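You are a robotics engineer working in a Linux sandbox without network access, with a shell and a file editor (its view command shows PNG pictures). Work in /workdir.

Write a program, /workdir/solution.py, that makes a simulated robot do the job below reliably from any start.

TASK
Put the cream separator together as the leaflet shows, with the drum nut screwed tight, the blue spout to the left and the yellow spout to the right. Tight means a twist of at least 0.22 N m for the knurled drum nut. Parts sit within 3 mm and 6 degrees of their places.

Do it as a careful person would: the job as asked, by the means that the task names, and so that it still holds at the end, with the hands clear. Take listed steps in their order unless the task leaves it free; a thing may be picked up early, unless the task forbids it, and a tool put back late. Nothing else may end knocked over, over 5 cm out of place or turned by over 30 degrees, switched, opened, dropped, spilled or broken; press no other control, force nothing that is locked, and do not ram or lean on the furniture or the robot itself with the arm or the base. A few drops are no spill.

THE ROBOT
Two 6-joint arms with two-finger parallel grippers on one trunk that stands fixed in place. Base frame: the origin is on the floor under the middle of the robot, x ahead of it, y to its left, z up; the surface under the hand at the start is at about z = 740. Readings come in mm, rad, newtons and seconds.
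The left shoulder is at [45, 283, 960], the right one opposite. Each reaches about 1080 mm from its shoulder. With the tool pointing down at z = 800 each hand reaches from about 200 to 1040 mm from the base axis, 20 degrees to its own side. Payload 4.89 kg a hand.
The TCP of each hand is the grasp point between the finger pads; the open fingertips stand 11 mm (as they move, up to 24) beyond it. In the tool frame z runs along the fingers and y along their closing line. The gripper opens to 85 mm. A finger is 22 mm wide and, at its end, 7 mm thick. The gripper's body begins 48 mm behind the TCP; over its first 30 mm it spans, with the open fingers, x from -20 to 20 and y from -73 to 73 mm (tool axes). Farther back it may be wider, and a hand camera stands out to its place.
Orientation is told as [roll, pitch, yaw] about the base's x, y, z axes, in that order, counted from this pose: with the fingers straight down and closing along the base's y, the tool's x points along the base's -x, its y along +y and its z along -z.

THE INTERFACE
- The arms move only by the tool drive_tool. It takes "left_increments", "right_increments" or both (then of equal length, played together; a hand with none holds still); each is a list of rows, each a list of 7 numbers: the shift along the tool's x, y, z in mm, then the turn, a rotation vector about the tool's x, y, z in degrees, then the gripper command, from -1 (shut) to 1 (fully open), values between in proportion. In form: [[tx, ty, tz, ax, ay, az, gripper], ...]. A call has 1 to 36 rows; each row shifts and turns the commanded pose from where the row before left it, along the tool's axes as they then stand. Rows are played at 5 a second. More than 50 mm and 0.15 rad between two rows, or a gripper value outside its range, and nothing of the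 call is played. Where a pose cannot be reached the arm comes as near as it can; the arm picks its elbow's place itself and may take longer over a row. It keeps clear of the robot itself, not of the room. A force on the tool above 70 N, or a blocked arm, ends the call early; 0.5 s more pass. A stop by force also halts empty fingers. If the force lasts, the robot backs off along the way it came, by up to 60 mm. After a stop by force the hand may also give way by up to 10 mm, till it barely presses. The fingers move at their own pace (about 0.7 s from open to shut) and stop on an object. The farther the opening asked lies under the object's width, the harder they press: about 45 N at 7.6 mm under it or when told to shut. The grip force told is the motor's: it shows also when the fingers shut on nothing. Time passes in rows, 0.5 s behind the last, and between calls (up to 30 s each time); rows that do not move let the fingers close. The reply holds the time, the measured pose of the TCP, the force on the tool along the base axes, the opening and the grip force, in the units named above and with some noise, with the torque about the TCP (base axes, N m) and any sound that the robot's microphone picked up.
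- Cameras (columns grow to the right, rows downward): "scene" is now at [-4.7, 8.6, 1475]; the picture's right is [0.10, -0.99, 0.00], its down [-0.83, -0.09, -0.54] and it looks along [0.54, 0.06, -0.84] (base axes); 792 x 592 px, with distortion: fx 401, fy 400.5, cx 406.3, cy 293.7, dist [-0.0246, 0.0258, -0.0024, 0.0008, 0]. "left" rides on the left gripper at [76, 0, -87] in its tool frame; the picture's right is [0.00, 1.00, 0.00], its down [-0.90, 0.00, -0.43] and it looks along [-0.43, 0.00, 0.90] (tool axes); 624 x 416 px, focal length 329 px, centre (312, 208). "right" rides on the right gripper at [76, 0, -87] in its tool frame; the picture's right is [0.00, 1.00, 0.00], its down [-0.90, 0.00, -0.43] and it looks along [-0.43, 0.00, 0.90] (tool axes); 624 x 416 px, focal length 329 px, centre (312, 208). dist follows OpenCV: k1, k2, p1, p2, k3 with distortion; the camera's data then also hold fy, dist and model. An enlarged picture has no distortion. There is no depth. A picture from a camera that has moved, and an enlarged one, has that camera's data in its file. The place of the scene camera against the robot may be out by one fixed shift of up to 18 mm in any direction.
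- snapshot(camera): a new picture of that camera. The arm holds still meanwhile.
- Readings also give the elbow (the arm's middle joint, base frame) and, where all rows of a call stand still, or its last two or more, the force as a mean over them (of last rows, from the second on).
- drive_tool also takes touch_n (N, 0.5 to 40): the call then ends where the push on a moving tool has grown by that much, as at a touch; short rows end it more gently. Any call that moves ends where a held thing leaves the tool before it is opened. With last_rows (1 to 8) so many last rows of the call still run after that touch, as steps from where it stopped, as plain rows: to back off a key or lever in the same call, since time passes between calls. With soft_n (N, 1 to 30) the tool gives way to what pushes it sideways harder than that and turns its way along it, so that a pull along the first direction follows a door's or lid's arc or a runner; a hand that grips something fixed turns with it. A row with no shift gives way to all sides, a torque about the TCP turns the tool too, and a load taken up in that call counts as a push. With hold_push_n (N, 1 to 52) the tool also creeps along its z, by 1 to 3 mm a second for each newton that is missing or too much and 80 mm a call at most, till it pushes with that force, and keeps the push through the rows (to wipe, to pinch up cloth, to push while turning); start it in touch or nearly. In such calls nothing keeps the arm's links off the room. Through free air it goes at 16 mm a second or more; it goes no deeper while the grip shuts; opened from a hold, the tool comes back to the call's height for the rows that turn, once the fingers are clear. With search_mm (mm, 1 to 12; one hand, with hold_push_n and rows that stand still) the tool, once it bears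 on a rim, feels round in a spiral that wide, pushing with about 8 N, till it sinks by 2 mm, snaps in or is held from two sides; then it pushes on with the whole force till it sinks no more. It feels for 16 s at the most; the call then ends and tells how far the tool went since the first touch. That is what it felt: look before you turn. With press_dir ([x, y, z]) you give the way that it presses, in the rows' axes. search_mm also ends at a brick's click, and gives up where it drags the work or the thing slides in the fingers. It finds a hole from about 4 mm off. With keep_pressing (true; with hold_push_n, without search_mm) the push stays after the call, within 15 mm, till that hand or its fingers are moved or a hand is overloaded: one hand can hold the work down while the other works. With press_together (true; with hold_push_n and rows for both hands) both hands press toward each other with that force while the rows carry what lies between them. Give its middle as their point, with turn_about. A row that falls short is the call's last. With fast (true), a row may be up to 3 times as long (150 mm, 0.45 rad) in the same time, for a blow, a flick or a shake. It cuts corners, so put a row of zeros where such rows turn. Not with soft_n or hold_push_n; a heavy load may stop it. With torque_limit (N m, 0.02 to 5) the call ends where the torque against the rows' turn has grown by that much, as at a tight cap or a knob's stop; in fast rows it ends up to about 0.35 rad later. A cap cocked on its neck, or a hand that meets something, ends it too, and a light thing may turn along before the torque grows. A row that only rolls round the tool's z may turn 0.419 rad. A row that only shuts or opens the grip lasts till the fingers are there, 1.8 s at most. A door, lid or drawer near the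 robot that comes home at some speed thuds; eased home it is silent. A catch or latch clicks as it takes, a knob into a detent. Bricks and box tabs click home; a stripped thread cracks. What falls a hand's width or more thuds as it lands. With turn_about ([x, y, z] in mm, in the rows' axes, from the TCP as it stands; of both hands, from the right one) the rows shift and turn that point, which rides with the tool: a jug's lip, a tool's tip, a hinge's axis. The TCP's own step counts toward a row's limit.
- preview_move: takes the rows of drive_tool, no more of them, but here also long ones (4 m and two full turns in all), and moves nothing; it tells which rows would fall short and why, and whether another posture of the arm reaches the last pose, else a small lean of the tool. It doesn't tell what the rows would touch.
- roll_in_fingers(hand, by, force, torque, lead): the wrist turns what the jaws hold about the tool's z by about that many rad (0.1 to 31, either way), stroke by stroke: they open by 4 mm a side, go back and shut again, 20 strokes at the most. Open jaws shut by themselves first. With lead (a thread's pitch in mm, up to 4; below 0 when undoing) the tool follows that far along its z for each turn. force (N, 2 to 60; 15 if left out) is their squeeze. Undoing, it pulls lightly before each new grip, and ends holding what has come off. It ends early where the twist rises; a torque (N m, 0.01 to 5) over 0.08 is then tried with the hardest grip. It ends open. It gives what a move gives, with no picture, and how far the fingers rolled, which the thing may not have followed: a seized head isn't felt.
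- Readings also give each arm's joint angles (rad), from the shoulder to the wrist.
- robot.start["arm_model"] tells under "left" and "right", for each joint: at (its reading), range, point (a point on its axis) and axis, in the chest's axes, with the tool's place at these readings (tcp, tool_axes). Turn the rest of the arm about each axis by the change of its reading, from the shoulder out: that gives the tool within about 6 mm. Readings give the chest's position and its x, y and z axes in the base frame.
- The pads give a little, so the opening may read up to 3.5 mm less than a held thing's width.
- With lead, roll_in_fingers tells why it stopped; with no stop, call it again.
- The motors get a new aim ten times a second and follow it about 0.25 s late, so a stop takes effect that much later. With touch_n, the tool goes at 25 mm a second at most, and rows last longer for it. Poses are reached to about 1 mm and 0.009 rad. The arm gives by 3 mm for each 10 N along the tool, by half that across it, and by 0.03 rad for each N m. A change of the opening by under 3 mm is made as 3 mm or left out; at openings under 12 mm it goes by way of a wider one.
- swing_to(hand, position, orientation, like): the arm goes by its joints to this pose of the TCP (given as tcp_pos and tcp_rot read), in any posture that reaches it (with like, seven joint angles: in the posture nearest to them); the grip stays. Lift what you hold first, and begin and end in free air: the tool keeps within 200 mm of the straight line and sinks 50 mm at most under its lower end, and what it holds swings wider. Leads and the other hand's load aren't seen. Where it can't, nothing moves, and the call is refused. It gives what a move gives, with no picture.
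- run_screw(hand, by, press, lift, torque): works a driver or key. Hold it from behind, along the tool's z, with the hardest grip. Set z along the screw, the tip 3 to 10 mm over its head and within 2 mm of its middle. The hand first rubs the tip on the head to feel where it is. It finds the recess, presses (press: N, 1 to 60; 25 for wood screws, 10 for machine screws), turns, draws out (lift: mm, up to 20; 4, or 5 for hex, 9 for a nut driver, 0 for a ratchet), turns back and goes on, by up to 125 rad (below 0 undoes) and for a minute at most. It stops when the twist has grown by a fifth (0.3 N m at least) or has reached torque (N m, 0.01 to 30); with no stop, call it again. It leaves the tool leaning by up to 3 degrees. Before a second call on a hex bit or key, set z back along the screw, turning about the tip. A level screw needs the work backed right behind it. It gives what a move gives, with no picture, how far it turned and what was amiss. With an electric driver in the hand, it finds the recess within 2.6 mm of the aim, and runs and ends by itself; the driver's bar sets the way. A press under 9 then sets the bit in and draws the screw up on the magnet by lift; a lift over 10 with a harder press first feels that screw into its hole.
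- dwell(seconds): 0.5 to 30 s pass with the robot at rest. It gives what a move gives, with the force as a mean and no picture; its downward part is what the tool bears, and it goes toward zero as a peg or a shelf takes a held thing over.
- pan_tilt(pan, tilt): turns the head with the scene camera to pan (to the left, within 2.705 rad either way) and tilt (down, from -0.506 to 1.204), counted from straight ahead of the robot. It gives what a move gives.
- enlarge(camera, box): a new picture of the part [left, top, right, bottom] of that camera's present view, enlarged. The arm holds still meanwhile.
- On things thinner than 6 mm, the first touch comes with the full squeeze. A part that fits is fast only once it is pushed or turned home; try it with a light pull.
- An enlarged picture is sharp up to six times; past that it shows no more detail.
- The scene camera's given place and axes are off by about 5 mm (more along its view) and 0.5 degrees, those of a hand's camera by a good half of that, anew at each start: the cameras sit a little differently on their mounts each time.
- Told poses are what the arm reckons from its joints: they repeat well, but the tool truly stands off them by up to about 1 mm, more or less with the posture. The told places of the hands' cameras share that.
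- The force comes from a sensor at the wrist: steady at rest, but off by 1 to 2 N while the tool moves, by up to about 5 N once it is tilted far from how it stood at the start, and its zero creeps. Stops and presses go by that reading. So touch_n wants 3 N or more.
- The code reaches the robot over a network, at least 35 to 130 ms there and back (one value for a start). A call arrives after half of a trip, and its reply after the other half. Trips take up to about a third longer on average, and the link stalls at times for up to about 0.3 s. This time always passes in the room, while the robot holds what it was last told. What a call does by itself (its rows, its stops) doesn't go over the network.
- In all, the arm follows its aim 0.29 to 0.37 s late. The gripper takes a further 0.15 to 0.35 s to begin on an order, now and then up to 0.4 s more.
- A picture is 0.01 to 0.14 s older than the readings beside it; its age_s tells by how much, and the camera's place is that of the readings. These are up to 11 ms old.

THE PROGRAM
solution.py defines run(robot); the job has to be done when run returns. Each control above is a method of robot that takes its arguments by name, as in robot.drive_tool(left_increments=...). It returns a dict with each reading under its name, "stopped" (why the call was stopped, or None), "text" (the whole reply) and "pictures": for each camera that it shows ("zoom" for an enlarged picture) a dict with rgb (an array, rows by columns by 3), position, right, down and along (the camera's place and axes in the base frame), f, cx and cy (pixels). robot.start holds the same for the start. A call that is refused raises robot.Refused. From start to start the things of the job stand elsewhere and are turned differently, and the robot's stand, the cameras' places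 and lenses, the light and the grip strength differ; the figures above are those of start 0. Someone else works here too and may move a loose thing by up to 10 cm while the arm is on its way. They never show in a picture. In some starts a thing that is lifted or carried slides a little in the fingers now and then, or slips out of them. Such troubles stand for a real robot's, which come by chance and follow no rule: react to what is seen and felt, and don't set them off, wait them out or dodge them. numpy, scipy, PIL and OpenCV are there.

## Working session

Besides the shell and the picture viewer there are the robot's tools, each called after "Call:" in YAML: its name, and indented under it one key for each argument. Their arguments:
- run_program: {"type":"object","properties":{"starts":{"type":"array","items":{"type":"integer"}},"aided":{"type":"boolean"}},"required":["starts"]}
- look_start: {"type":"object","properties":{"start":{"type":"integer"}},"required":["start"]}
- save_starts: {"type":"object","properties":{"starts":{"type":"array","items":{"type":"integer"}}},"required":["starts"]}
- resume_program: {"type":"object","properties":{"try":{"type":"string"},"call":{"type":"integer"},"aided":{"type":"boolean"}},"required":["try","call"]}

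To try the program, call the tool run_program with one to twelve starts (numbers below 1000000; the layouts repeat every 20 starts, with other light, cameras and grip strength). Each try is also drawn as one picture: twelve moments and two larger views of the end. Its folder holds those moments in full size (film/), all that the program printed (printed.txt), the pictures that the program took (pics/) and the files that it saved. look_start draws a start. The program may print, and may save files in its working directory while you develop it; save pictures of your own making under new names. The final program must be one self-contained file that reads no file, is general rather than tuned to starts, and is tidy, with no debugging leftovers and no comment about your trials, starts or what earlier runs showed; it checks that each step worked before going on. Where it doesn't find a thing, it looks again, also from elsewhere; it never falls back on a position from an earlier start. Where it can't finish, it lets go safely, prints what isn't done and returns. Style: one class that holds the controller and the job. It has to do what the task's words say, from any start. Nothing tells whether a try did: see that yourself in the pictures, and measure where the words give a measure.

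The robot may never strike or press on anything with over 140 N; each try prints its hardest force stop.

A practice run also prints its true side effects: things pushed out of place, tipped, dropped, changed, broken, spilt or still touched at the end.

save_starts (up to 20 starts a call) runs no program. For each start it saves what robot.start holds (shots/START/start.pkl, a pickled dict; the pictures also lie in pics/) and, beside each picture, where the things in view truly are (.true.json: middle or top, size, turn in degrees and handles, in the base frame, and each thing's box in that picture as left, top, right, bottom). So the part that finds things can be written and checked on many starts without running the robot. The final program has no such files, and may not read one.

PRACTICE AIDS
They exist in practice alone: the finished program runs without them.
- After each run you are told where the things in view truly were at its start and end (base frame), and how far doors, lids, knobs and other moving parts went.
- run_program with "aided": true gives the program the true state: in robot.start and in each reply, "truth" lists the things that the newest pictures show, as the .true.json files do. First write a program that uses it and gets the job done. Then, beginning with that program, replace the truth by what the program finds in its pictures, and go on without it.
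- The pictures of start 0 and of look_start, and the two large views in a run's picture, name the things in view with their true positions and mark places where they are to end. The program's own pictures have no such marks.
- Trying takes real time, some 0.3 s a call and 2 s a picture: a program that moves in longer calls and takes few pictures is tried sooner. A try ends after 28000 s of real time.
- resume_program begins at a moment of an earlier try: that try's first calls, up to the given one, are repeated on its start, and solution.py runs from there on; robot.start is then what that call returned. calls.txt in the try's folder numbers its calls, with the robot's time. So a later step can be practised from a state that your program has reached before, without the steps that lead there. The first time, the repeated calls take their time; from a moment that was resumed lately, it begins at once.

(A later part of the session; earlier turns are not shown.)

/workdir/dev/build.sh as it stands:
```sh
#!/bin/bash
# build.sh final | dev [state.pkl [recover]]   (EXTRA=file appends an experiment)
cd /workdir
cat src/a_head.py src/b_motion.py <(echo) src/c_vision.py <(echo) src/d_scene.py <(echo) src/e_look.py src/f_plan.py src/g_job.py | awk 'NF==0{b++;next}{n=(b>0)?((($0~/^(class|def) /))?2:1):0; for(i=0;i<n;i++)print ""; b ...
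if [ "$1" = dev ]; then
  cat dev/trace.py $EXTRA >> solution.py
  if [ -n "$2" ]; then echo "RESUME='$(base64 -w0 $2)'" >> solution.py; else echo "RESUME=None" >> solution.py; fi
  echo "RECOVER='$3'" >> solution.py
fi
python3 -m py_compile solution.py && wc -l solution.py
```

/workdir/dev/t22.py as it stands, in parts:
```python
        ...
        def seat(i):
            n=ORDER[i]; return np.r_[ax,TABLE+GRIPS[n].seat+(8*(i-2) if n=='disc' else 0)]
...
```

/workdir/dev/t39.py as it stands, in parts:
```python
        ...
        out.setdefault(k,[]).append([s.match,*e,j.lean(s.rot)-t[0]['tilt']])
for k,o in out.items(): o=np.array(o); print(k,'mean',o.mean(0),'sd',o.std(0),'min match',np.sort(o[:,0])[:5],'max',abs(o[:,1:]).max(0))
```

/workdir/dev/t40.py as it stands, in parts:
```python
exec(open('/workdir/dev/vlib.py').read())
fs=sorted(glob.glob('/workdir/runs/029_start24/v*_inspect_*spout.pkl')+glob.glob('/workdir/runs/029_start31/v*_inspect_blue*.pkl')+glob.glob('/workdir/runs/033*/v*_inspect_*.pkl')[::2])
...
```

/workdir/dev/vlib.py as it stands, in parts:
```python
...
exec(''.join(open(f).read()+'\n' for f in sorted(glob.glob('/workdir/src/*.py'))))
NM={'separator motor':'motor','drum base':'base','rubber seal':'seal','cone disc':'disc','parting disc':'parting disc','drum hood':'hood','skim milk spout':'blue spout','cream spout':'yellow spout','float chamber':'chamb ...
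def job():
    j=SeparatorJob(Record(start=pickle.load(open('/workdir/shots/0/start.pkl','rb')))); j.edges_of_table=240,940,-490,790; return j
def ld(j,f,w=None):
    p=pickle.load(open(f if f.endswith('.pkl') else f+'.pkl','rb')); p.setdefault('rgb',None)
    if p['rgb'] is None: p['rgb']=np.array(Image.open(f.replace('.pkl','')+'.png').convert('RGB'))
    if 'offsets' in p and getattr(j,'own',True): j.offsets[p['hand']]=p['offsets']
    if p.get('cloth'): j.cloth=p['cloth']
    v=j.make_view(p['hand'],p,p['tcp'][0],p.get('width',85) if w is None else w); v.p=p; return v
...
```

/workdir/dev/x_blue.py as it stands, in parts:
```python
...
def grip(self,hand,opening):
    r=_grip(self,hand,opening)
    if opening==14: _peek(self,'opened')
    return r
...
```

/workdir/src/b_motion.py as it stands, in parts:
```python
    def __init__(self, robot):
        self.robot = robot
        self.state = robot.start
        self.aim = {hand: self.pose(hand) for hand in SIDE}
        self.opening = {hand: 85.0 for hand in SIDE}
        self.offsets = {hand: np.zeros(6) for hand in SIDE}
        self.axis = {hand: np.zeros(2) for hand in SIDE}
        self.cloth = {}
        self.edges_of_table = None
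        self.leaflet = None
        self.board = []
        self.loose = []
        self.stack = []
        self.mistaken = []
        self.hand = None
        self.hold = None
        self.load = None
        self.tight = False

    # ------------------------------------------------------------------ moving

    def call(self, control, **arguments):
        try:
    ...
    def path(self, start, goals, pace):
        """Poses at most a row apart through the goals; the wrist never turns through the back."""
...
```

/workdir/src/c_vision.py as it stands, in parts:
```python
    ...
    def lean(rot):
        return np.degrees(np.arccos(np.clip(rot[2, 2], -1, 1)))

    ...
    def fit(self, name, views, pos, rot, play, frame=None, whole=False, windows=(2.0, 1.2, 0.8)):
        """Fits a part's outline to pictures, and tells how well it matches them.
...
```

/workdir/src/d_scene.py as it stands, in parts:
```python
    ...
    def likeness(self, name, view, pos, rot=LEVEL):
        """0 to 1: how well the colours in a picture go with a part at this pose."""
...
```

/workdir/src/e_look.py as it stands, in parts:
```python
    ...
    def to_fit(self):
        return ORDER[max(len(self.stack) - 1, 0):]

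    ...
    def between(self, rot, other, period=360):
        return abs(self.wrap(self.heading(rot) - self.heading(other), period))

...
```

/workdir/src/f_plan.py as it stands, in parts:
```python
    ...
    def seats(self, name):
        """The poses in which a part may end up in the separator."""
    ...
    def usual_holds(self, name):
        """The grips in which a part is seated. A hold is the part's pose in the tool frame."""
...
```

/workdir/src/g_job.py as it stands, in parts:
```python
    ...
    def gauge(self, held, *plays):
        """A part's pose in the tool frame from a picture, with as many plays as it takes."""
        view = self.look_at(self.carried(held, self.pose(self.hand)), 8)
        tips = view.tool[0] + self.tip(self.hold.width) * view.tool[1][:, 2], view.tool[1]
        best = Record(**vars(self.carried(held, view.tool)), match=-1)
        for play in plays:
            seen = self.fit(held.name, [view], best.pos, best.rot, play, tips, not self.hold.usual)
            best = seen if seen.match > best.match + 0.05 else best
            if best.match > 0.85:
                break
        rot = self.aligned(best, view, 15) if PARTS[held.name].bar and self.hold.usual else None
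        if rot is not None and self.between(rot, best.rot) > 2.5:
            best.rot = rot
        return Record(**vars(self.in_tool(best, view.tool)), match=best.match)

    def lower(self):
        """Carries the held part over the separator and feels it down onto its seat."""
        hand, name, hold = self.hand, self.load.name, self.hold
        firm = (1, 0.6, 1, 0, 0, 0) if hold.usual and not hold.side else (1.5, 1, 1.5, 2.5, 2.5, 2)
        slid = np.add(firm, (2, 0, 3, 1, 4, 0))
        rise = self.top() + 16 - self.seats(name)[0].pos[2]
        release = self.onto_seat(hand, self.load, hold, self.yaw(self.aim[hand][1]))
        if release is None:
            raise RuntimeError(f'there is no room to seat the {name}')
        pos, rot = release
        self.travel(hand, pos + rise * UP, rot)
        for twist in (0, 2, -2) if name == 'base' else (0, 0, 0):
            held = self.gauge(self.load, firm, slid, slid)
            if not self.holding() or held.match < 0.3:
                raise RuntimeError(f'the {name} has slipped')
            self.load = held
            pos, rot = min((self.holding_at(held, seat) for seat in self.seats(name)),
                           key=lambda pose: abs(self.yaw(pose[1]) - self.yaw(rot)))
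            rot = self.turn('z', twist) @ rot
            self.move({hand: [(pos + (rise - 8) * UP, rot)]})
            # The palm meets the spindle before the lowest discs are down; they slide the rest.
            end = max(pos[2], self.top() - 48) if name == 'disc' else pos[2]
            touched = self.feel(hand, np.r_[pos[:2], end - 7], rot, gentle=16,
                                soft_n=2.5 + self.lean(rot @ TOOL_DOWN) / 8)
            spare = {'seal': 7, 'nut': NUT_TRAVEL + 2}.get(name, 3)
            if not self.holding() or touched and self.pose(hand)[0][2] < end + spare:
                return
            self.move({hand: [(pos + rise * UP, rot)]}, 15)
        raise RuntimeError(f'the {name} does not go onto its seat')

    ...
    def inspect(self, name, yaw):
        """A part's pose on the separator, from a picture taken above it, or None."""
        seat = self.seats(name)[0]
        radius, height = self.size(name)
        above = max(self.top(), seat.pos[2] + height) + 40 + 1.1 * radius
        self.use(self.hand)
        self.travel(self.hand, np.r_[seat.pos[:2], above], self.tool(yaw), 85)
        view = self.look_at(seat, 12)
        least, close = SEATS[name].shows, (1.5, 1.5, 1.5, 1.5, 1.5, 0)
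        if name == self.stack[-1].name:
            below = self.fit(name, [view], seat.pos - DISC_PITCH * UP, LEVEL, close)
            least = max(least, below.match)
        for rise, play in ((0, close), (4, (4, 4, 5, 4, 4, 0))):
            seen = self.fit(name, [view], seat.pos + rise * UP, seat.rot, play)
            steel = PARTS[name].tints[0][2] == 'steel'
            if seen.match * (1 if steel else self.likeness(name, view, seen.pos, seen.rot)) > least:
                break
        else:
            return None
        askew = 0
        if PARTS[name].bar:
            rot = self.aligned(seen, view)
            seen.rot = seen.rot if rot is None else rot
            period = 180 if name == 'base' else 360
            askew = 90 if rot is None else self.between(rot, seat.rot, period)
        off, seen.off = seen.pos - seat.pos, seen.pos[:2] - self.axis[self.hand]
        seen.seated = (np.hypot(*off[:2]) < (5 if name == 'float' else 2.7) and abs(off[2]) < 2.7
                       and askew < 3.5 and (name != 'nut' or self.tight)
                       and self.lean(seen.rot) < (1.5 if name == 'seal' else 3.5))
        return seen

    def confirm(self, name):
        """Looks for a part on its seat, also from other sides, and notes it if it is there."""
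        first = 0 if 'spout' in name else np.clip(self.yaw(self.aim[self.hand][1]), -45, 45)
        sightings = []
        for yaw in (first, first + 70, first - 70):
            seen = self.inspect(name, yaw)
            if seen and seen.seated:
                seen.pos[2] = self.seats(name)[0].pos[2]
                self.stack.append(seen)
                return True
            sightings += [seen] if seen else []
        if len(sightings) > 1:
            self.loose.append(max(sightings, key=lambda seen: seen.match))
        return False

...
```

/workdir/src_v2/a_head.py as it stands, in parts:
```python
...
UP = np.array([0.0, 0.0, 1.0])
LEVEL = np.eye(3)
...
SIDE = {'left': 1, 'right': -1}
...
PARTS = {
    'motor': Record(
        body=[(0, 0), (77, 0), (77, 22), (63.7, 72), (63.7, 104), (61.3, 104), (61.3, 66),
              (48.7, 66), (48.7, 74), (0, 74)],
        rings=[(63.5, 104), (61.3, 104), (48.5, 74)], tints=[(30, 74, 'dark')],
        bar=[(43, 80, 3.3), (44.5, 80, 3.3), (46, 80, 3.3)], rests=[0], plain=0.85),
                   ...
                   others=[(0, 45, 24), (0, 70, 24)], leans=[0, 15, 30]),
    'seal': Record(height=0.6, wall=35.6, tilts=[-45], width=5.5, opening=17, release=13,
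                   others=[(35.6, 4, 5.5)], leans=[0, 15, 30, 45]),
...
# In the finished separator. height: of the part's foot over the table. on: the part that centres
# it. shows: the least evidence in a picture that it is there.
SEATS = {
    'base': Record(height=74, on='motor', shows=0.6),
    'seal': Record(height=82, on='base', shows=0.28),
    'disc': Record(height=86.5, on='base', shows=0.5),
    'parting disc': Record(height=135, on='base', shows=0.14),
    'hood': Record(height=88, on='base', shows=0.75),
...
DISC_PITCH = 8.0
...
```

```bash
cd /workdir; python3 - <<'E'
import sys,re; sys.path.insert(0,'dev'); from ed import *
s=open(A).read()
for n,l in {'base':1.5,'seal':1.6,'disc':3,'parting disc':3,'hood':2,'nut':3.5,'blue spout':1.1,'yellow spout':1.1,'chamber':1.8,'float':3.5,'bowl':1.8,'stopper':3.5}.items():
    s,k=re.subn(r"('%s': Record\(height=[\d.]+, on='[a-z]+', shows=[\d.]+)\)"%n,r"\1, lean=%.1f)"%l,s); assert k==1,n
open(A,'w').write(s)
sub(A,"# it. shows: the least evidence in a picture that it is there.","# it. shows: the least evidence in a picture that it is there. lean: the most when it is seated.")
sub(A,"tilts=[-45]","tilts=[-50]")
between(G,"        least, close = SEATS[name].shows","        askew = 0","""        close = (1.5, 1.5, 1.5, 1.5, 1.5, 0)
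        seen = self.fit(name, [view], seat.pos, seat.rot, close)
        wide = self.fit(name, [view], seat.pos + 3 * UP, seat.rot, (4, 4, 5, 6, 6, 0),
                        windows=(6.0, 4.0, 2.0, 1.2, 0.8))
        seen = wide if wide.match > seen.match + 0.08 else seen
        least = SEATS[name].shows
        if name == self.stack[-1].name:
            below = self.fit(name, [view], seat.pos - DISC_PITCH * UP, LEVEL, close)
            least = max(least, below.match)
        steel = PARTS[name].tints[0][2] == 'steel'
        if seen.match * (1 if steel else self.likeness(name, view, seen.pos, seen.rot)) < least:
            return None
""")
sub(G,"""                       and askew < 3.5 and (name != 'nut' or self.tight)
                       and self.lean(seen.rot) < (1.5 if name == 'seal' else 3.5))""","""                       and askew < 3.5 and self.lean(seen.rot) < SEATS[name].lean
                       and (name != 'nut' or self.tight))""")
sub(G,"            if seen and seen.seated:","            if seen and seen.seated and all(seen.match > s.match - 0.1 for s in sightings):")
sub(G,"self.between(rot, best.rot) > 2.5:","self.between(rot, best.rot) > 1.2:")
sub(G,"for twist in (0, 2, -2) if name == 'base' else (0, 0, 0):","for twist in (0, 0, 1.5, -1.5, 3, -3) if name == 'base' else (0, 0, 0):")
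sub(G,"""            held = self.gauge(self.load, firm, slid, slid)""","""            held = self.gauge(self.load, firm, slid, slid + (0, 0, 5, 0, 0, 0), slid)""")
sub(G,"""        self.load = None
        self.grip(hand, self.hold.release)""","""        self.load = None
        if self.hold.side:
            # A thin wall is flung aside by fingers that open at once from their full squeeze.
            self.grip(hand, self.hold.width - 0.8)
            self.grip(hand, self.hold.width + 2.4)
        self.grip(hand, self.hold.release)""")
E
cat > dev/t41.py <<'E'
exec(open('/workdir/dev/vlib.py').read())
import collections
# replay inspect on stored pictures: the part itself, and the next part (which is not there yet)
R=collections.defaultdict(list)
for f in sorted(sum((glob.glob(f'/workdir/runs/{r}*/v*_inspect_*.pkl') for r in sys.argv[1:]),[])):
    j=job(); v=ld(j,f); p=v.p; name=f.split('_')[-1][:-4].replace('-',' ')
    j.stack=[Record(**t) for t in p['stack']]; j.hand=p['hand']; j.axis={h:j.stack[0].pos[:2] for h in SIDE}; j.tight=True
    j.use=j.travel=lambda *a:None; j.look_at=lambda *a:v
    s=j.inspect(name,0)
    if not(s and s.seated): print(f[14:],s and (round(s.match,2),round(j.lean(s.rot),1),s.pos-j.seats(name)[0].pos)); continue
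    R[name].append((s.match,j.lean(s.rot),np.hypot(*s.off),abs(s.pos[2]-j.seats(name)[0].pos[2])))
    j.stack.append(s)
    if j.to_fit():
        n=j.inspect(j.to_fit()[0],0)
        if n: print('   GHOST',j.to_fit()[0],f[14:],round(n.match,2),n.seated,round(j.lean(n.rot),1),n.pos-j.seats(n.name)[0].pos)
for k,o in R.items(): o=np.array(o); print(k,len(o),'min match',o[:,0].min().round(2),'max lean/off/dz',o[:,1:].max(0))
E
(python3 dev/t41.py 029 > /tmp/a.txt &  python3 dev/t41.py 028 > /tmp/b.txt; wait); cat /tmp/a.txt /tmp/b.txt
```

```text
029_start24/v078_inspect_blue-spout.pkl (np.float64(0.9), np.float64(7.1), array([0.77, 6.86, 2.62]))
029_start24/v079_inspect_blue-spout.pkl (np.float64(0.83), np.float64(7.3), array([0.94, 7.14, 2.57]))
029_start24/v080_inspect_blue-spout.pkl (np.float64(0.54), np.float64(2.4), array([ 0.98, -0.21, -0.3 ]))
029_start24/v084_inspect_yellow-spout.pkl (np.float64(1.1), np.float64(1.2), array([ 0.87, -2.1 ,  3.93]))
029_start24/v098_inspect_yellow-spout.pkl (np.float64(1.07), np.float64(1.1), array([ 0.99, -2.5 ,  3.99]))
029_start24/v113_inspect_yellow-spout.pkl (np.float64(1.05), np.float64(5.3), array([-0.1 ,  2.24,  2.07]))
029_start24/v114_inspect_yellow-spout.pkl (np.float64(1.07), np.float64(5.5), array([0.15, 2.44, 2.37]))
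029_start24/v128_inspect_yellow-spout.pkl (np.float64(1.07), np.float64(5.3), array([-0.25,  2.4 ,  2.09]))
029_start24/v129_inspect_yellow-spout.pkl (np.float64(1.08), np.float64(5.4), array([-0.23,  2.48,  2.16]))
029_start24/v130_inspect_yellow-spout.pkl (np.float64(1.06), np.float64(5.2), array([-0.45,  2.35,  2.05]))
   GHOST nut 029_start25/v058_inspect_hood.pkl 0.56 False 17.5 [ 1.57 -0.32 -2.65]
029_start31/v073_inspect_blue-spout.pkl (np.float64(0.85), np.float64(4.0), array([3.48, 2.16, 2.59]))
029_start31/v074_inspect_blue-spout.pkl (np.float64(0.88), np.float64(4.0), array([3.5 , 2.05, 2.53]))
029_start31/v075_inspect_blue-spout.pkl (np.float64(0.9), np.float64(4.1), array([3.37, 2.03, 2.71]))
base 14 min match 1.05 max lean/off/dz [0.24 1.22 0.8 ]
seal 12 min match 0.7 max lean/off/dz [1.12 1.52 1.78]
disc 72 min match 0.57 max lean/off/dz [0.63 1.67 0.99]
parting disc 13 min match 0.57 max lean/off/dz [0.49 1.54 0.34]
hood 13 min match 0.86 max lean/off/dz [0.59 1.59 0.88]
nut 12 min match 0.76 max lean/off/dz [0.52 0.74 0.65]
blue spout 11 min match 0.82 max lean/off/dz [0.27 1.36 0.75]
yellow spout 14 min match 0.98 max lean/off/dz [0.44 1.8  0.61]
chamber 13 min match 0.92 max lean/off/dz [0.69 1.26 0.68]
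float 13 min match 0.6 max lean/off/dz [0.42 1.87 0.34]
bowl 12 min match 0.97 max lean/off/dz [0.21 1.89 0.98]
stopper 12 min match 1.29 max lean/off/dz [0.51 1.85 1.76]
028_start13/v037_inspect_seal.pkl (np.float64(0.59), np.float64(2.3), array([0.48, 2.02, 0.75]))
base 10 min match 1.05 max lean/off/dz [0.3  1.52 0.83]
seal 8 min match 0.68 max lean/off/dz [0.46 1.32 1.28]
disc 54 min match 0.58 max lean/off/dz [0.5  2.07 1.05]
parting disc 9 min match 0.59 max lean/off/dz [0.4  1.39 0.22]
hood 9 min match 0.98 max lean/off/dz [0.39 1.42 0.56]
nut 9 min match 0.74 max lean/off/dz [0.49 1.03 0.65]
blue spout 9 min match 0.82 max lean/off/dz [0.22 1.24 0.64]
yellow spout 9 min match 1.04 max lean/off/dz [0.29 1.48 0.61]
chamber 9 min match 0.86 max lean/off/dz [0.69 1.33 0.72]
float 9 min match 0.63 max lean/off/dz [0.38 1.29 0.34]
bowl 9 min match 0.94 max lean/off/dz [0.27 1.35 1.15]
stopper 9 min match 1.22 max lean/off/dz [0.52 2.51 1.36]
```

```bash
cd /workdir; cat > dev/t42.py <<'E'
exec(open('/workdir/dev/vlib.py').read())
import collections
R=collections.defaultdict(list)
for f in sorted(sum((glob.glob(f'/workdir/runs/{r}*/v*_gauge_*.pkl') for r in sys.argv[1:]),[])):
    j=job(); v=ld(j,f); p=v.p
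    if not p['load']: continue
    held=Record(**p['load']); name=held.name; j.hand=p['hand']; j.hold=j.usual_holds(name)[0]; j.look_at=lambda *a:v
    firm = (1, 0.6, 1, 0, 0, 0) if not j.hold.side else (1.5, 1, 1.5, 2.5, 2.5, 2); slid=np.add(firm,(2,0,3,1,4,0))
    a=j.gauge(held,firm,slid,slid); b=j.gauge(held,firm,slid,slid+(0,0,5,0,0,0),slid)
    R[name].append(b.match)
    if np.linalg.norm(a.pos-b.pos)>.3 or b.match<.6 or np.linalg.norm(b.pos-held.pos)>3.5 and 'spout' not in name: print(f[14:],f'{a.match:.2f} {a.pos-held.pos} -> {b.match:.2f} {b.pos-held.pos} rot',np.degrees(Rotation.from_matrix(b.rot@held.rot.T).as_rotvec()).round(1))
print({k:(round(min(o),2),round(np.median(o),2)) for k,o in R.items()})
E
(python3 dev/t42.py 029 > /tmp/a.txt &  python3 dev/t42.py 028 027 024 > /tmp/b.txt; wait); cat /tmp/a.txt /tmp/b.txt | sed 's/np.float64//g'
```

```text
029_start20/v026_gauge_seal.pkl 0.93 [-2.01 -0.59 -2.92] -> 0.93 [-2.01 -0.59 -2.92] rot [-3.1  1.2  1. ]
029_start20/v082_gauge_blue-spout.pkl 0.82 [-2.75 -1.7   2.77] -> 1.06 [-0.88 -3.83  4.76] rot [ 3.5 -0.1  0.7]
029_start22/v066_gauge_seal.pkl 0.95 [-3.01 -1.17  1.41] -> 0.95 [-3.01 -1.17  1.41] rot [1.5 2.1 2.8]
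029_start23/v044_gauge_base.pkl 1.07 [-0.5   0.01  6.78] -> 1.07 [-0.47  0.01  6.77] rot [ 0.1 -0.6  0. ]
029_start25/v073_gauge_chamber.pkl 0.30 [ 0.75 -0.14 -0.3 ] -> 1.01 [ 0.45 -0.04 10.05] rot [ 0.1 -0.2 -0. ]
029_start25/v104_gauge_bowl.pkl 1.12 [-0.51  0.09  3.46] -> 1.12 [-0.51  0.09  3.46] rot [-0.1 -0.6  0. ]
029_start26/v082_gauge_hood.pkl 1.09 [ 2.5  -0.21  4.42] -> 1.09 [ 2.5  -0.21  4.42] rot [ 0.2  1.  -0. ]
029_start26/v090_gauge_blue-spout.pkl 0.77 [-2.96 -1.24  6.84] -> 1.11 [ 0.5  -4.22 10.81] rot [ 3.9  0.6 -0.8]
029_start26/v099_gauge_chamber.pkl 0.30 [0.23 0.16 0.19] -> 1.00 [-0.45  0.26 11.16] rot [-0.2 -0.6  0. ]
{'base': ((0.91), (1.01)), 'seal': ((0.91), (0.95)), 'disc': ((0.87), (0.94)), 'parting disc': ((0.87), (0.91)), 'hood': ((1.09), (1.2)), 'nut': ((0.78), (0.87)), 'blue spout': ((0.86), (1.0)), 'yellow spout': ((0.93), (1.02)), 'chamber': ((0.86), (0.96)), 'float': ((0.78), (0.9)), 'bowl': ((0.72), (1.04)), 'stopper': ((0.94), (1.07))}
027_start3/v084_gauge_blue-spout.pkl 0.73 [-5.2  -1.24  7.53] -> 1.06 [-1.53 -5.32 12.44] rot [ 5.  -0.9  2.1]
027_start9/v025_gauge_seal.pkl 1.02 [-4.46 -1.29  0.03] -> 1.02 [-4.46 -1.29  0.03] rot [1.7 2.9 3.3]
028_start18/v025_gauge_seal.pkl 0.94 [-2.52 -0.9  -2.63] -> 0.94 [-2.52 -0.9  -2.63] rot [-2.5  1.3  1.8]
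{'base': ((0.9), (1.02)), 'seal': ((0.88), (0.93)), 'disc': ((0.87), (0.94)), 'parting disc': ((0.89), (0.91)), 'hood': ((1.11), (1.21)), 'nut': ((0.82), (0.87)), 'blue spout': ((0.86), (0.99)), 'yellow spout': ((0.95), (1.01)), 'chamber': ((0.86), (0.96)), 'float': ((0.76), (0.9)), 'bowl': ((0.82), (1.06)), 'stopper': ((0.92), (1.15))}
```

```bash
cd /workdir; awk 'length>100{print FILENAME": "FNR": "length}' src/*.py; dev/build.sh dev
```

```text
1799 solution.py
```

Call:
run_program:
  starts: [20,22,24,31,32,33,34,35,36,37,38,39]
  aided: true

```text
start 20: the program ran to its end; ended at 736 s after 344 calls; force stops 0; side effects: none; picture: runs/034_start20/film.png
truly, at the start (base frame, mm): separator motor middle [470.0, 100.0, 792.0], turned -90.0 degrees; drum base middle [295.0, -92.0, 799.0], turned -84.0 degrees; rubber seal middle [273.0, 176.0, 759.0], turned -95.0 degrees; cone disc middle [456.0, -133.0, 753.0], turned -81.0 degrees; cone disc middle [608.0, -107.0, 753.0], turned 73.0 degrees; cone disc middle [472.0, -225.0, 753.0], turned -77.0 degrees; cone disc middle [559.0, -359.0, 753.0], turned -50.0 degrees; cone disc middle [611.0, 94.0, 753.0], turned 35.0 degrees; cone disc middle [612.0, -256.0, 753.0], turned 150.0 degrees; parting disc middle [516.0, -473.0, 755.0], turned -49.0 degrees; drum hood middle [443.0, -322.0, 786.0], turned -89.0 degrees; skim milk spout middle [310.0, 429.0, 777.0], turned 93.0 degrees; cream spout middle [299.0, -271.0, 763.0], turned -87.0 degrees; float chamber middle [584.0, 266.0, 771.0], turned -5.0 degrees; float middle [427.0, 423.0, 752.0], turned -173.0 degrees; milk bowl middle [596.0, 506.0, 781.0], turned 113.0 degrees
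truly, at the end (base frame, mm): separator motor middle [470.0, 100.0, 792.0], turned -90.0 degrees; drum base middle [470.0, 100.0, 873.0], turned -90.0 degrees; rubber seal middle [469.0, 100.0, 825.0], turned -125.0 degrees; cone disc middle [470.0, 100.0, 848.0], turned -78.0 degrees; cone disc middle [470.0, 100.0, 856.0], turned 74.0 degrees; cone disc middle [470.0, 100.0, 864.0], turned -92.0 degrees; cone disc middle [470.0, 99.0, 840.0], turned 37.0 degrees; skim milk spout middle [471.0, 129.0, 875.0], turned 89.0 degrees; cream spout middle [470.0, 71.0, 907.0], turned -90.0 degrees; float chamber middle [470.0, 100.0, 941.0], turned -5.0 degrees; float middle [470.0, 99.0, 953.0], turned -174.0 degrees; milk bowl middle [470.0, 100.0, 1005.0], turned 108.0 degrees; milk stopper middle [469.0, 100.0, 1023.0], turned -95.0 degrees; knurled drum nut middle [470.0, 100.0, 927.0], turned -24.0 degrees; drying board middle [276.0, 208.0, 751.0], turned -95.0 degrees
The separator is assembled.
[736s c344] end

start 22: the program ran to its end; ended at 810 s after 403 calls; force stops 0; side effects: none; picture: runs/034_start22/film.png
truly, at the start (base frame, mm): separator motor middle [557.0, 90.0, 792.0], turned 177.0 degrees; drum base middle [340.0, -84.0, 799.0], turned -91.0 degrees; rubber seal middle [301.0, 125.0, 759.0], turned -92.0 degrees; cone disc middle [451.0, -63.0, 753.0], turned -83.0 degrees; cone disc middle [447.0, -149.0, 753.0], turned -78.0 degrees; cone disc middle [452.0, -239.0, 753.0], turned -84.0 degrees; cone disc middle [561.0, -52.0, 753.0], turned -90.0 degrees; cone disc middle [597.0, -137.0, 753.0], turned -89.0 degrees; cone disc middle [549.0, -226.0, 753.0], turned -91.0 degrees; parting disc middle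 [588.0, -325.0, 755.0], turned -100.0 degrees; drum hood middle [421.0, -418.0, 786.0], turned -78.0 degrees; skim milk spout middle [329.0, 410.0, 777.0], turned 94.0 degrees; cream spout middle [321.0, -248.0, 763.0], turned -88.0 degrees; float chamber middle [538.0, 306.0, 771.0], turned -107.0 degrees; float middle [397.0, 156.0, 752.0], turned -44.0 degrees; milk bowl middle [520.0, 528.0, 781.0], turned 9.0 degrees
truly, at the end (base frame, mm): separator motor middle [548.0, 96.0, 792.0], turned -91.0 degrees; drum hood middle [548.0, 97.0, 874.0], turned -78.0 degrees; skim milk spout middle [547.0, 124.0, 875.0], turned 90.0 degrees; cream spout middle [548.0, 67.0, 907.0], turned -90.0 degrees; float chamber middle [547.0, 97.0, 941.0], turned -106.0 degrees; float middle [548.0, 97.0, 953.0], turned -43.0 degrees; milk bowl middle [548.0, 97.0, 1005.0], turned 4.0 degrees; milk stopper middle [547.0, 97.0, 1023.0], turned -93.0 degrees; knurled drum nut middle [548.0, 96.0, 927.0], turned -165.0 degrees; drying board middle [303.0, 157.0, 751.0], turned -92.0 degrees
[206s c119]   search [<disc [561.4 -51.9 739.9] h0.0 l0.0 m1.31>] -> None  
[627s c295]    STOP stopped in row 7 (right hand): the held thing left the tool; the commanded pose is now the measured 
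Trouble: stopped in row 7 (right hand): the held thing left the tool; the commanded pose is now the measured one.
The separator is assembled.
[810s c403] end

start 24: the program ran to its end; ended at 872 s after 424 calls; force stops 0; side effects: none; picture: runs/034_start24/film.png
truly, at the start (base frame, mm): separator motor middle [565.0, 153.0, 792.0], turned -91.0 degrees; drum base middle [390.0, -16.0, 799.0], turned -93.0 degrees; rubber seal middle [388.0, 208.0, 759.0], turned -84.0 degrees; cone disc middle [704.0, 70.0, 753.0], turned 121.0 degrees; cone disc middle [532.0, -10.0, 753.0], turned 118.0 degrees; cone disc middle [562.0, -117.0, 753.0], turned -179.0 degrees; cone disc middle [744.0, 182.0, 753.0], turned 67.0 degrees; cone disc middle [643.0, -42.0, 753.0], turned 4.0 degrees; cone disc middle [675.0, -152.0, 753.0], turned -14.0 degrees; parting disc middle [658.0, -314.0, 755.0], turned -88.0 degrees; drum hood middle [556.0, -310.0, 786.0], turned -162.0 degrees; skim milk spout middle [407.0, 511.0, 777.0], turned 89.0 degrees; cream spout middle [393.0, -201.0, 763.0], turned -92.0 degrees; float chamber middle [603.0, 369.0, 771.0], turned -89.0 degrees; float middle [493.0, 286.0, 752.0], turned -106.0 degrees; milk bowl middle [642.0, 593.0, 781.0], turned -9.0 degrees
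truly, at the end (base frame, mm): separator motor middle [565.0, 153.0, 792.0], turned -91.0 degrees; drum base middle [564.0, 153.0, 873.0], turned -91.0 degrees; drum hood middle [564.0, 153.0, 874.0], turned -164.0 degrees; skim milk spout middle [567.0, 181.0, 875.0], turned 87.0 degrees; cream spout middle [565.0, 123.0, 907.0], turned -91.0 degrees; float chamber middle [565.0, 153.0, 941.0], turned -89.0 degrees; float middle [565.0, 153.0, 953.0], turned -121.0 degrees; milk bowl middle [565.0, 152.0, 1005.0], turned -9.0 degrees; milk stopper middle [565.0, 153.0, 1023.0], turned -84.0 degrees; knurled drum nut middle [564.0, 153.0, 927.0], turned 22.0 degrees; drying board middle [384.0, 239.0, 751.0], turned -84.0 degrees
[130s c74]    STOP stopped in row 6 (left hand): the held thing left the tool; the commanded pose is now the measured on
Trouble: stopped in row 6 (left hand): the held thing left the tool; the commanded pose is now the measured one.
[400s c218]    STOP stopped in row 11 (right hand): the held thing left the tool; the commanded pose is now the measured
Trouble: stopped in row 11 (right hand): the held thing left the tool; the commanded pose is now the measured one.
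[681s c316]    STOP stopped in row 7 (right hand): the held thing left the tool; the commanded pose is now the measured 
Trouble: stopped in row 7 (right hand): the held thing left the tool; the commanded pose is now the measured one.
The separator is assembled.
[872s c424] end

start 31: the program ran to its end; ended at 765 s after 348 calls; force stops 0; side effects: none; picture: runs/034_start31/film.png
truly, at the start (base frame, mm): separator motor middle [452.0, 115.0, 792.0], turned 175.0 degrees; drum base middle [336.0, -54.0, 799.0], turned -93.0 degrees; rubber seal middle [293.0, 132.0, 759.0], turned -88.0 degrees; cone disc middle [486.0, -23.0, 753.0], turned -82.0 degrees; cone disc middle [458.0, -102.0, 753.0], turned 96.0 degrees; cone disc middle [455.0, -180.0, 753.0], turned -90.0 degrees; cone disc middle [608.0, 79.0, 753.0], turned -141.0 degrees; cone disc middle [588.0, -54.0, 753.0], turned -153.0 degrees; cone disc middle [624.0, -166.0, 753.0], turned -85.0 degrees; parting disc middle [548.0, -308.0, 755.0], turned 36.0 degrees; drum hood middle [445.0, -267.0, 786.0], turned -86.0 degrees; skim milk spout middle [409.0, 531.0, 777.0], turned 105.0 degrees; cream spout middle [306.0, -220.0, 763.0], turned -96.0 degrees; float chamber middle [489.0, 291.0, 771.0], turned -92.0 degrees; float middle [366.0, 315.0, 752.0], turned -91.0 degrees; milk bowl middle [630.0, 526.0, 781.0], turned -160.0 degrees
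truly, at the end (base frame, mm): separator motor middle [452.0, 114.0, 792.0], turned -91.0 degrees; rubber seal middle [451.0, 114.0, 825.0], turned -57.0 degrees; cone disc middle [451.0, 114.0, 848.0], turned -138.0 degrees; cone disc middle [451.0, 114.0, 864.0], turned -152.0 degrees; skim milk spout middle [452.0, 142.0, 875.0], turned 90.0 degrees; cream spout middle [452.0, 85.0, 907.0], turned -90.0 degrees; float chamber middle [451.0, 113.0, 941.0], turned -92.0 degrees; milk bowl middle [450.0, 113.0, 1005.0], turned -160.0 degrees; milk stopper middle [450.0, 113.0, 1023.0], turned -88.0 degrees; drying board middle [292.0, 164.0, 751.0], turned -88.0 degrees
The separator is assembled.
[765s c348] end

start 32: the program ran to its end; ended at 729 s after 342 calls; force stops 0; side effects: none; picture: runs/034_start32/film.png
truly, at the start (base frame, mm): separator motor middle [566.0, 143.0, 792.0], turned -93.0 degrees; drum base middle [470.0, -42.0, 799.0], turned -3.0 degrees; rubber seal middle [379.0, 218.0, 759.0], turned -96.0 degrees; cone disc middle [635.0, -8.0, 753.0], turned 81.0 degrees; cone disc middle [608.0, -93.0, 753.0], turned -2.0 degrees; cone disc middle [524.0, -153.0, 753.0], turned -79.0 degrees; cone disc middle [748.0, 240.0, 753.0], turned 171.0 degrees; cone disc middle [699.0, -135.0, 753.0], turned -109.0 degrees; cone disc middle [691.0, -239.0, 753.0], turned 137.0 degrees; parting disc middle [782.0, -370.0, 755.0], turned -38.0 degrees; drum hood middle [564.0, -273.0, 786.0], turned -88.0 degrees; skim milk spout middle [465.0, 523.0, 777.0], turned 78.0 degrees; cream spout middle [402.0, -231.0, 763.0], turned -86.0 degrees; float chamber middle [585.0, 325.0, 771.0], turned -90.0 degrees; float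 middle [480.0, 272.0, 752.0], turned 88.0 degrees; milk bowl middle [669.0, 530.0, 781.0], turned 170.0 degrees
truly, at the end (base frame, mm): separator motor middle [566.0, 143.0, 792.0], turned -93.0 degrees; drum base middle [566.0, 142.0, 873.0], turned 87.0 degrees; rubber seal middle [565.0, 143.0, 825.0], turned -111.0 degrees; cone disc middle [566.0, 142.0, 840.0], turned 43.0 degrees; cone disc middle [566.0, 142.0, 856.0], turned -2.0 degrees; cone disc middle [566.0, 142.0, 864.0], turned -78.0 degrees; cone disc middle [566.0, 142.0, 848.0], turned 167.0 degrees; cone disc middle [566.0, 142.0, 872.0], turned -109.0 degrees; cone disc middle [566.0, 142.0, 880.0], turned 136.0 degrees; parting disc middle [566.0, 142.0, 890.0], turned -38.0 degrees; drum hood middle [566.0, 142.0, 874.0], turned -88.0 degrees; skim milk spout middle [565.0, 172.0, 875.0], turned 90.0 degrees; cream spout middle [565.0, 113.0, 907.0], turned -91.0 degrees; float chamber middle [566.0, 142.0, 941.0], turned -105.0 degrees; float middle [566.0, 143.0, 953.0], turned 73.0 degrees; milk bowl middle [567.0, 142.0, 1005.0], turned 170.0 degrees
[165s c90]   search [<disc [635.7  -8.  740. ] h0.0 l0.0 m1.32>] -> None  
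The separator is assembled.
[729s c342] end

start 33: the program ran to its end; ended at 704 s after 335 calls; force stops 0; side effects: none; picture: runs/034_start33/film.png
truly, at the start (base frame, mm): separator motor middle [453.0, 145.0, 792.0], turned -92.0 degrees; drum base middle [284.0, -30.0, 799.0], turned -85.0 degrees; rubber seal middle [305.0, 223.0, 759.0], turned -92.0 degrees; cone disc middle [395.0, -11.0, 753.0], turned -100.0 degrees; cone disc middle [609.0, -64.0, 753.0], turned 88.0 degrees; cone disc middle [435.0, -205.0, 753.0], turned -123.0 degrees; cone disc middle [640.0, 199.0, 753.0], turned -167.0 degrees; cone disc middle [600.0, -152.0, 753.0], turned -19.0 degrees; cone disc middle [476.0, 14.0, 753.0], turned 84.0 degrees; parting disc middle [602.0, -336.0, 755.0], turned -40.0 degrees; drum hood middle [435.0, -358.0, 786.0], turned -70.0 degrees; skim milk spout middle [309.0, 450.0, 777.0], turned 93.0 degrees; cream spout middle [301.0, -246.0, 763.0], turned -89.0 degrees; float chamber middle [483.0, 321.0, 771.0], turned -73.0 degrees; float middle [621.0, 378.0, 752.0], turned -94.0 degrees; milk bowl middle [550.0, 612.0, 781.0], turned -47.0 degrees
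truly, at the end (base frame, mm): separator motor middle [453.0, 145.0, 792.0], turned -92.0 degrees; drum base middle [453.0, 145.0, 873.0], turned -91.0 degrees; rubber seal middle [453.0, 145.0, 825.0], turned -49.0 degrees; cone disc middle [453.0, 145.0, 848.0], turned -101.0 degrees; cone disc middle [453.0, 145.0, 864.0], turned 89.0 degrees; cone disc middle [453.0, 145.0, 880.0], turned -122.0 degrees; cone disc middle [453.0, 145.0, 856.0], turned -166.0 degrees; cone disc middle [453.0, 145.0, 872.0], turned -18.0 degrees; cone disc middle [453.0, 145.0, 840.0], turned 119.0 degrees; skim milk spout middle [453.0, 173.0, 875.0], turned 90.0 degrees; cream spout middle [453.0, 116.0, 907.0], turned -90.0 degrees; float chamber middle [452.0, 145.0, 941.0], turned -88.0 degrees; float middle [453.0, 145.0, 953.0], turned -95.0 degrees; milk bowl middle [453.0, 144.0, 1005.0], turned -46.0 degrees; milk stopper middle [452.0, 144.0, 1023.0], turned -92.0 degrees; knurled drum nut middle [453.0, 145.0, 927.0], turned -36.0 degrees
The separator is assembled.
[704s c335] end

start 34: the program ran to its end; ended at 710 s after 343 calls; force stops 0; side effects: none; picture: runs/034_start34/film.png
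truly, at the start (base frame, mm): separator motor middle [567.0, 43.0, 792.0], turned -89.0 degrees; drum base middle [458.0, -117.0, 799.0], turned -92.0 degrees; rubber seal middle [422.0, 92.0, 759.0], turned -92.0 degrees; cone disc middle [567.0, -95.0, 753.0], turned -92.0 degrees; cone disc middle [567.0, -189.0, 753.0], turned -99.0 degrees; cone disc middle [540.0, -296.0, 753.0], turned -75.0 degrees; cone disc middle [713.0, 76.0, 753.0], turned 104.0 degrees; cone disc middle [717.0, -174.0, 753.0], turned 111.0 degrees; cone disc middle [698.0, -297.0, 753.0], turned -107.0 degrees; parting disc middle [719.0, -407.0, 755.0], turned 129.0 degrees; drum hood middle [558.0, -420.0, 786.0], turned 108.0 degrees; skim milk spout middle [414.0, 391.0, 777.0], turned 93.0 degrees; cream spout middle [398.0, -321.0, 763.0], turned -88.0 degrees; float chamber middle [599.0, 239.0, 771.0], turned -82.0 degrees; float middle [756.0, 221.0, 752.0], turned -159.0 degrees; milk bowl middle [680.0, 458.0, 781.0], turned -173.0 degrees
truly, at the end (base frame, mm): separator motor middle [567.0, 43.0, 792.0], turned -89.0 degrees; drum base middle [567.0, 43.0, 873.0], turned -88.0 degrees; rubber seal middle [568.0, 43.0, 825.0], turned -49.0 degrees; cone disc middle [567.0, 43.0, 840.0], turned -104.0 degrees; cone disc middle [566.0, 43.0, 856.0], turned -98.0 degrees; cone disc middle [566.0, 43.0, 848.0], turned 106.0 degrees; skim milk spout middle [567.0, 72.0, 875.0], turned 92.0 degrees; cream spout middle [568.0, 14.0, 907.0], turned -88.0 degrees; float chamber middle [567.0, 42.0, 941.0], turned -83.0 degrees; milk bowl middle [568.0, 42.0, 1005.0], turned -173.0 degrees; milk stopper middle [568.0, 43.0, 1023.0], turned -92.0 degrees; knurled drum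 nut middle [567.0, 43.0, 927.0], turned 135.0 degrees; drying board middle [423.0, 124.0, 751.0], turned -92.0 degrees
[219s c124]   search [<disc [ 567.5 -188.7  740. ] h0.0 l0.0 m1.29>] -> None  
The separator is assembled.
[710s c343] end

start 35: the program ran to its end; ended at 816 s after 385 calls; force stops 0; side effects: none; picture: runs/034_start35/film.png
truly, at the start (base frame, mm): separator motor middle [470.0, 100.0, 792.0], turned -90.0 degrees; drum base middle [304.0, -73.0, 799.0], turned 31.0 degrees; rubber seal middle [291.0, 169.0, 759.0], turned -104.0 degrees; cone disc middle [478.0, -49.0, 753.0], turned -129.0 degrees; cone disc middle [461.0, -153.0, 753.0], turned -86.0 degrees; cone disc middle [467.0, -235.0, 753.0], turned -89.0 degrees; cone disc middle [655.0, 66.0, 753.0], turned 169.0 degrees; cone disc middle [607.0, -52.0, 753.0], turned 180.0 degrees; cone disc middle [407.0, -453.0, 753.0], turned -98.0 degrees; parting disc middle [596.0, -177.0, 755.0], turned -33.0 degrees; drum hood middle [449.0, -320.0, 786.0], turned -92.0 degrees; skim milk spout middle [291.0, 451.0, 777.0], turned -100.0 degrees; cream spout middle [307.0, -292.0, 763.0], turned -85.0 degrees; float chamber middle [569.0, 288.0, 771.0], turned 177.0 degrees; float middle [404.0, 230.0, 752.0], turned 106.0 degrees; milk bowl middle [542.0, 512.0, 781.0], turned -70.0 degrees
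truly, at the end (base frame, mm): separator motor middle [470.0, 99.0, 792.0], turned -89.0 degrees; drum base middle [470.0, 99.0, 873.0], turned 90.0 degrees; drum hood middle [470.0, 100.0, 874.0], turned -91.0 degrees; skim milk spout middle [471.0, 129.0, 875.0], turned 90.0 degrees; cream spout middle [470.0, 71.0, 907.0], turned -90.0 degrees; float chamber middle [471.0, 100.0, 941.0], turned 177.0 degrees; float middle [471.0, 100.0, 953.0], turned 106.0 degrees; milk bowl middle [470.0, 100.0, 1005.0], turned -71.0 degrees; milk stopper middle [470.0, 100.0, 1023.0], turned -104.0 degrees; knurled drum nut middle [470.0, 99.0, 927.0], turned 77.0 degrees; drying board middle [299.0, 200.0, 751.0], turned -104.0 degrees
[551s c243]   search [<blue spout [296.5 479.5 739.6] h-100.0 l0.0 m1.32>] -> None  
Trouble: the blue spout is not on its seat.
The separator is assembled.
[816s c385] end

start 36: the program ran to its end; ended at 805 s after 377 calls; force stops 0; side effects: none; picture: runs/034_start36/film.png
truly, at the start (base frame, mm): separator motor middle [556.0, 88.0, 792.0], turned -77.0 degrees; drum base middle [382.0, 29.0, 799.0], turned -176.0 degrees; rubber seal middle [384.0, 152.0, 759.0], turned -91.0 degrees; cone disc middle [607.0, -124.0, 753.0], turned 0.0 degrees; cone disc middle [734.0, -309.0, 753.0], turned -178.0 degrees; cone disc middle [550.0, -207.0, 753.0], turned -96.0 degrees; cone disc middle [712.0, 140.0, 753.0], turned -139.0 degrees; cone disc middle [704.0, -65.0, 753.0], turned -45.0 degrees; cone disc middle [718.0, -201.0, 753.0], turned -102.0 degrees; parting disc middle [532.0, -314.0, 755.0], turned 164.0 degrees; drum hood middle [650.0, -409.0, 786.0], turned -90.0 degrees; skim milk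 spout middle [410.0, 351.0, 777.0], turned -4.0 degrees; cream spout middle [407.0, -273.0, 763.0], turned -94.0 degrees; float chamber middle [585.0, 275.0, 771.0], turned -90.0 degrees; float middle [699.0, 235.0, 752.0], turned -11.0 degrees; milk bowl middle [740.0, 538.0, 781.0], turned 41.0 degrees
truly, at the end (base frame, mm): separator motor middle [557.0, 89.0, 792.0], turned -89.0 degrees; drum base middle [557.0, 89.0, 873.0], turned 91.0 degrees; rubber seal middle [557.0, 90.0, 825.0], turned -74.0 degrees; cone disc middle [557.0, 89.0, 856.0], turned 0.0 degrees; cone disc middle [557.0, 89.0, 880.0], turned -163.0 degrees; cone disc middle [557.0, 89.0, 864.0], turned -96.0 degrees; cone disc middle [557.0, 89.0, 840.0], turned -134.0 degrees; cone disc middle [557.0, 89.0, 848.0], turned -44.0 degrees; cone disc middle [557.0, 89.0, 872.0], turned -106.0 degrees; skim milk spout middle [556.0, 118.0, 875.0], turned 90.0 degrees; cream spout middle [556.0, 60.0, 907.0], turned -90.0 degrees; float chamber middle [555.0, 89.0, 941.0], turned -105.0 degrees; float middle [556.0, 88.0, 953.0], turned -8.0 degrees; milk bowl middle [555.0, 88.0, 1005.0], turned 41.0 degrees; milk stopper middle [555.0, 89.0, 1024.0], turned -91.0 degrees; knurled drum nut middle [557.0, 89.0, 927.0], turned 178.0 degrees
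[343s c184]    STOP stopped in row 13 (right hand): the held thing left the tool; the commanded pose is now the measured
Trouble: stopped in row 13 (right hand): the held thing left the tool; the commanded pose is now the measured one.
The separator is assembled.
[805s c377] end

start 37: the program ran to its end; ended at 772 s after 374 calls; force stops 0; side effects: none; picture: runs/034_start37/film.png
truly, at the start (base frame, mm): separator motor middle [525.0, 153.0, 792.0], turned -91.0 degrees; drum base middle [426.0, -37.0, 799.0], turned -63.0 degrees; rubber seal middle [343.0, 156.0, 759.0], turned -94.0 degrees; cone disc middle [609.0, -105.0, 753.0], turned -80.0 degrees; cone disc middle [626.0, -212.0, 753.0], turned -32.0 degrees; cone disc middle [579.0, -363.0, 753.0], turned 88.0 degrees; cone disc middle [557.0, 6.0, 753.0], turned -52.0 degrees; cone disc middle [698.0, 187.0, 753.0], turned -12.0 degrees; cone disc middle [486.0, -190.0, 753.0], turned 97.0 degrees; parting disc middle [464.0, -380.0, 755.0], turned -5.0 degrees; drum hood middle [492.0, -280.0, 786.0], turned -90.0 degrees; skim milk spout middle [421.0, 424.0, 777.0], turned 175.0 degrees; cream spout middle [358.0, -227.0, 763.0], turned -85.0 degrees; float chamber middle [628.0, 323.0, 771.0], turned -93.0 degrees; float middle [481.0, 305.0, 752.0], turned -164.0 degrees; milk bowl middle [643.0, 526.0, 781.0], turned -10.0 degrees
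truly, at the end (base frame, mm): separator motor middle [525.0, 155.0, 792.0], turned -90.0 degrees; drum base middle [525.0, 154.0, 873.0], turned -91.0 degrees; drum hood middle [526.0, 154.0, 874.0], turned -89.0 degrees; skim milk spout middle [525.0, 182.0, 875.0], turned 90.0 degrees; cream spout middle [524.0, 124.0, 907.0], turned -91.0 degrees; float chamber middle [524.0, 153.0, 941.0], turned -93.0 degrees; float middle [524.0, 152.0, 953.0], turned -164.0 degrees; milk bowl middle [524.0, 152.0, 1005.0], turned -10.0 degrees; milk stopper middle [524.0, 152.0, 1023.0], turned -95.0 degrees; knurled drum nut middle [525.0, 154.0, 927.0], turned -42.0 degrees; drying board middle [345.0, 188.0, 751.0], turned -94.0 degrees
Trouble: the blue spout is not on its seat.
The separator is assembled.
[772s c374] end

start 38: the program ran to its end; ended at 824 s after 412 calls; force stops 0; side effects: none; picture: runs/034_start38/film.png
truly, at the start (base frame, mm): separator motor middle [546.0, 147.0, 792.0], turned -91.0 degrees; drum base middle [434.0, -30.0, 799.0], turned -95.0 degrees; rubber seal middle [392.0, 228.0, 759.0], turned -98.0 degrees; cone disc middle [600.0, 1.0, 753.0], turned -66.0 degrees; cone disc middle [580.0, -96.0, 753.0], turned -89.0 degrees; cone disc middle [567.0, -178.0, 753.0], turned -96.0 degrees; cone disc middle [720.0, 175.0, 753.0], turned 1.0 degrees; cone disc middle [695.0, -101.0, 753.0], turned 179.0 degrees; cone disc middle [659.0, -179.0, 753.0], turned -89.0 degrees; parting disc middle [664.0, -307.0, 755.0], turned 121.0 degrees; drum hood middle [542.0, -280.0, 786.0], turned -90.0 degrees; skim milk spout middle [421.0, 518.0, 777.0], turned -101.0 degrees; cream spout middle [414.0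, -255.0, 763.0], turned -95.0 degrees; float chamber middle [585.0, 325.0, 771.0], turned -90.0 degrees; float middle [487.0, 275.0, 752.0], turned -90.0 degrees; milk bowl middle [761.0, 490.0, 781.0], turned 87.0 degrees
truly, at the end (base frame, mm): separator motor middle [546.0, 147.0, 792.0], turned -91.0 degrees; skim milk spout middle [547.0, 177.0, 875.0], turned 89.0 degrees; cream spout middle [546.0, 118.0, 907.0], turned -90.0 degrees; float chamber middle [546.0, 147.0, 941.0], turned -90.0 degrees; float middle [546.0, 147.0, 953.0], turned -90.0 degrees; milk bowl middle [546.0, 147.0, 1005.0], turned 95.0 degrees; milk stopper middle [545.0, 147.0, 1023.0], turned -98.0 degrees; drying board middle [396.0, 260.0, 751.0], turned -98.0 degrees
[656s c307]    STOP stopped in row 5 (left hand): the held thing left the tool; the commanded pose is now the measured o
Trouble: stopped in row 5 (left hand): the held thing left the tool; the commanded pose is now the measured one.
[698s c334]    STOP stopped in row 6 (left hand): the held thing left the tool; the commanded pose is now the measured o
Trouble: stopped in row 6 (left hand): the held thing left the tool; the commanded pose is now the measured one.
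[739s c361]    STOP stopped in row 6 (left hand): the held thing left the tool; the commanded pose is now the measured o
Trouble: stopped in row 6 (left hand): the held thing left the tool; the commanded pose is now the measured one.
The separator is assembled.
[824s c412] end

start 39: the program ran to its end; ended at 768 s after 374 calls; force stops 0; side effects: none; picture: runs/034_start39/film.png
truly, at the start (base frame, mm): separator motor middle [470.0, 150.0, 792.0], turned -90.0 degrees; drum base middle [300.0, -34.0, 799.0], turned 93.0 degrees; rubber seal middle [279.0, 159.0, 759.0], turned -96.0 degrees; cone disc middle [645.0, 190.0, 753.0], turned 170.0 degrees; cone disc middle [481.0, -143.0, 753.0], turned 162.0 degrees; cone disc middle [458.0, -17.0, 753.0], turned -161.0 degrees; cone disc middle [599.0, -44.0, 753.0], turned -6.0 degrees; cone disc middle [587.0, -146.0, 753.0], turned -173.0 degrees; cone disc middle [575.0, -239.0, 753.0], turned 55.0 degrees; parting disc middle [529.0, -393.0, 755.0], turned -15.0 degrees; drum hood middle [465.0, -246.0, 786.0], turned -113.0 degrees; skim milk spout middle [308.0, 526.0, 777.0], turned -77.0 degrees; cream spout middle [329.0, -265.0, 763.0], turned -86.0 degrees; float chamber middle [502.0, 360.0, 771.0], turned -96.0 degrees; float middle [656.0, 328.0, 752.0], turned 0.0 degrees; milk bowl middle [549.0, 563.0, 781.0], turned 169.0 degrees
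truly, at the end (base frame, mm): separator motor middle [470.0, 150.0, 792.0], turned -90.0 degrees; drum base middle [469.0, 150.0, 873.0], turned 90.0 degrees; drum hood middle [470.0, 150.0, 874.0], turned -113.0 degrees; skim milk spout middle [470.0, 179.0, 875.0], turned 90.0 degrees; cream spout middle [471.0, 121.0, 907.0], turned -90.0 degrees; float chamber middle [470.0, 150.0, 941.0], turned -96.0 degrees; float middle [471.0, 150.0, 953.0], turned 1.0 degrees; milk bowl middle [471.0, 151.0, 1005.0], turned 169.0 degrees; milk stopper middle [470.0, 151.0, 1023.0], turned -106.0 degrees; knurled drum nut middle [469.0, 150.0, 927.0], turned -26.0 degrees; drying board middle [282.0, 191.0, 751.0], turned -96.0 degrees
Trouble: the blue spout is not on its seat.
The separator is assembled.
[768s c374] end
```

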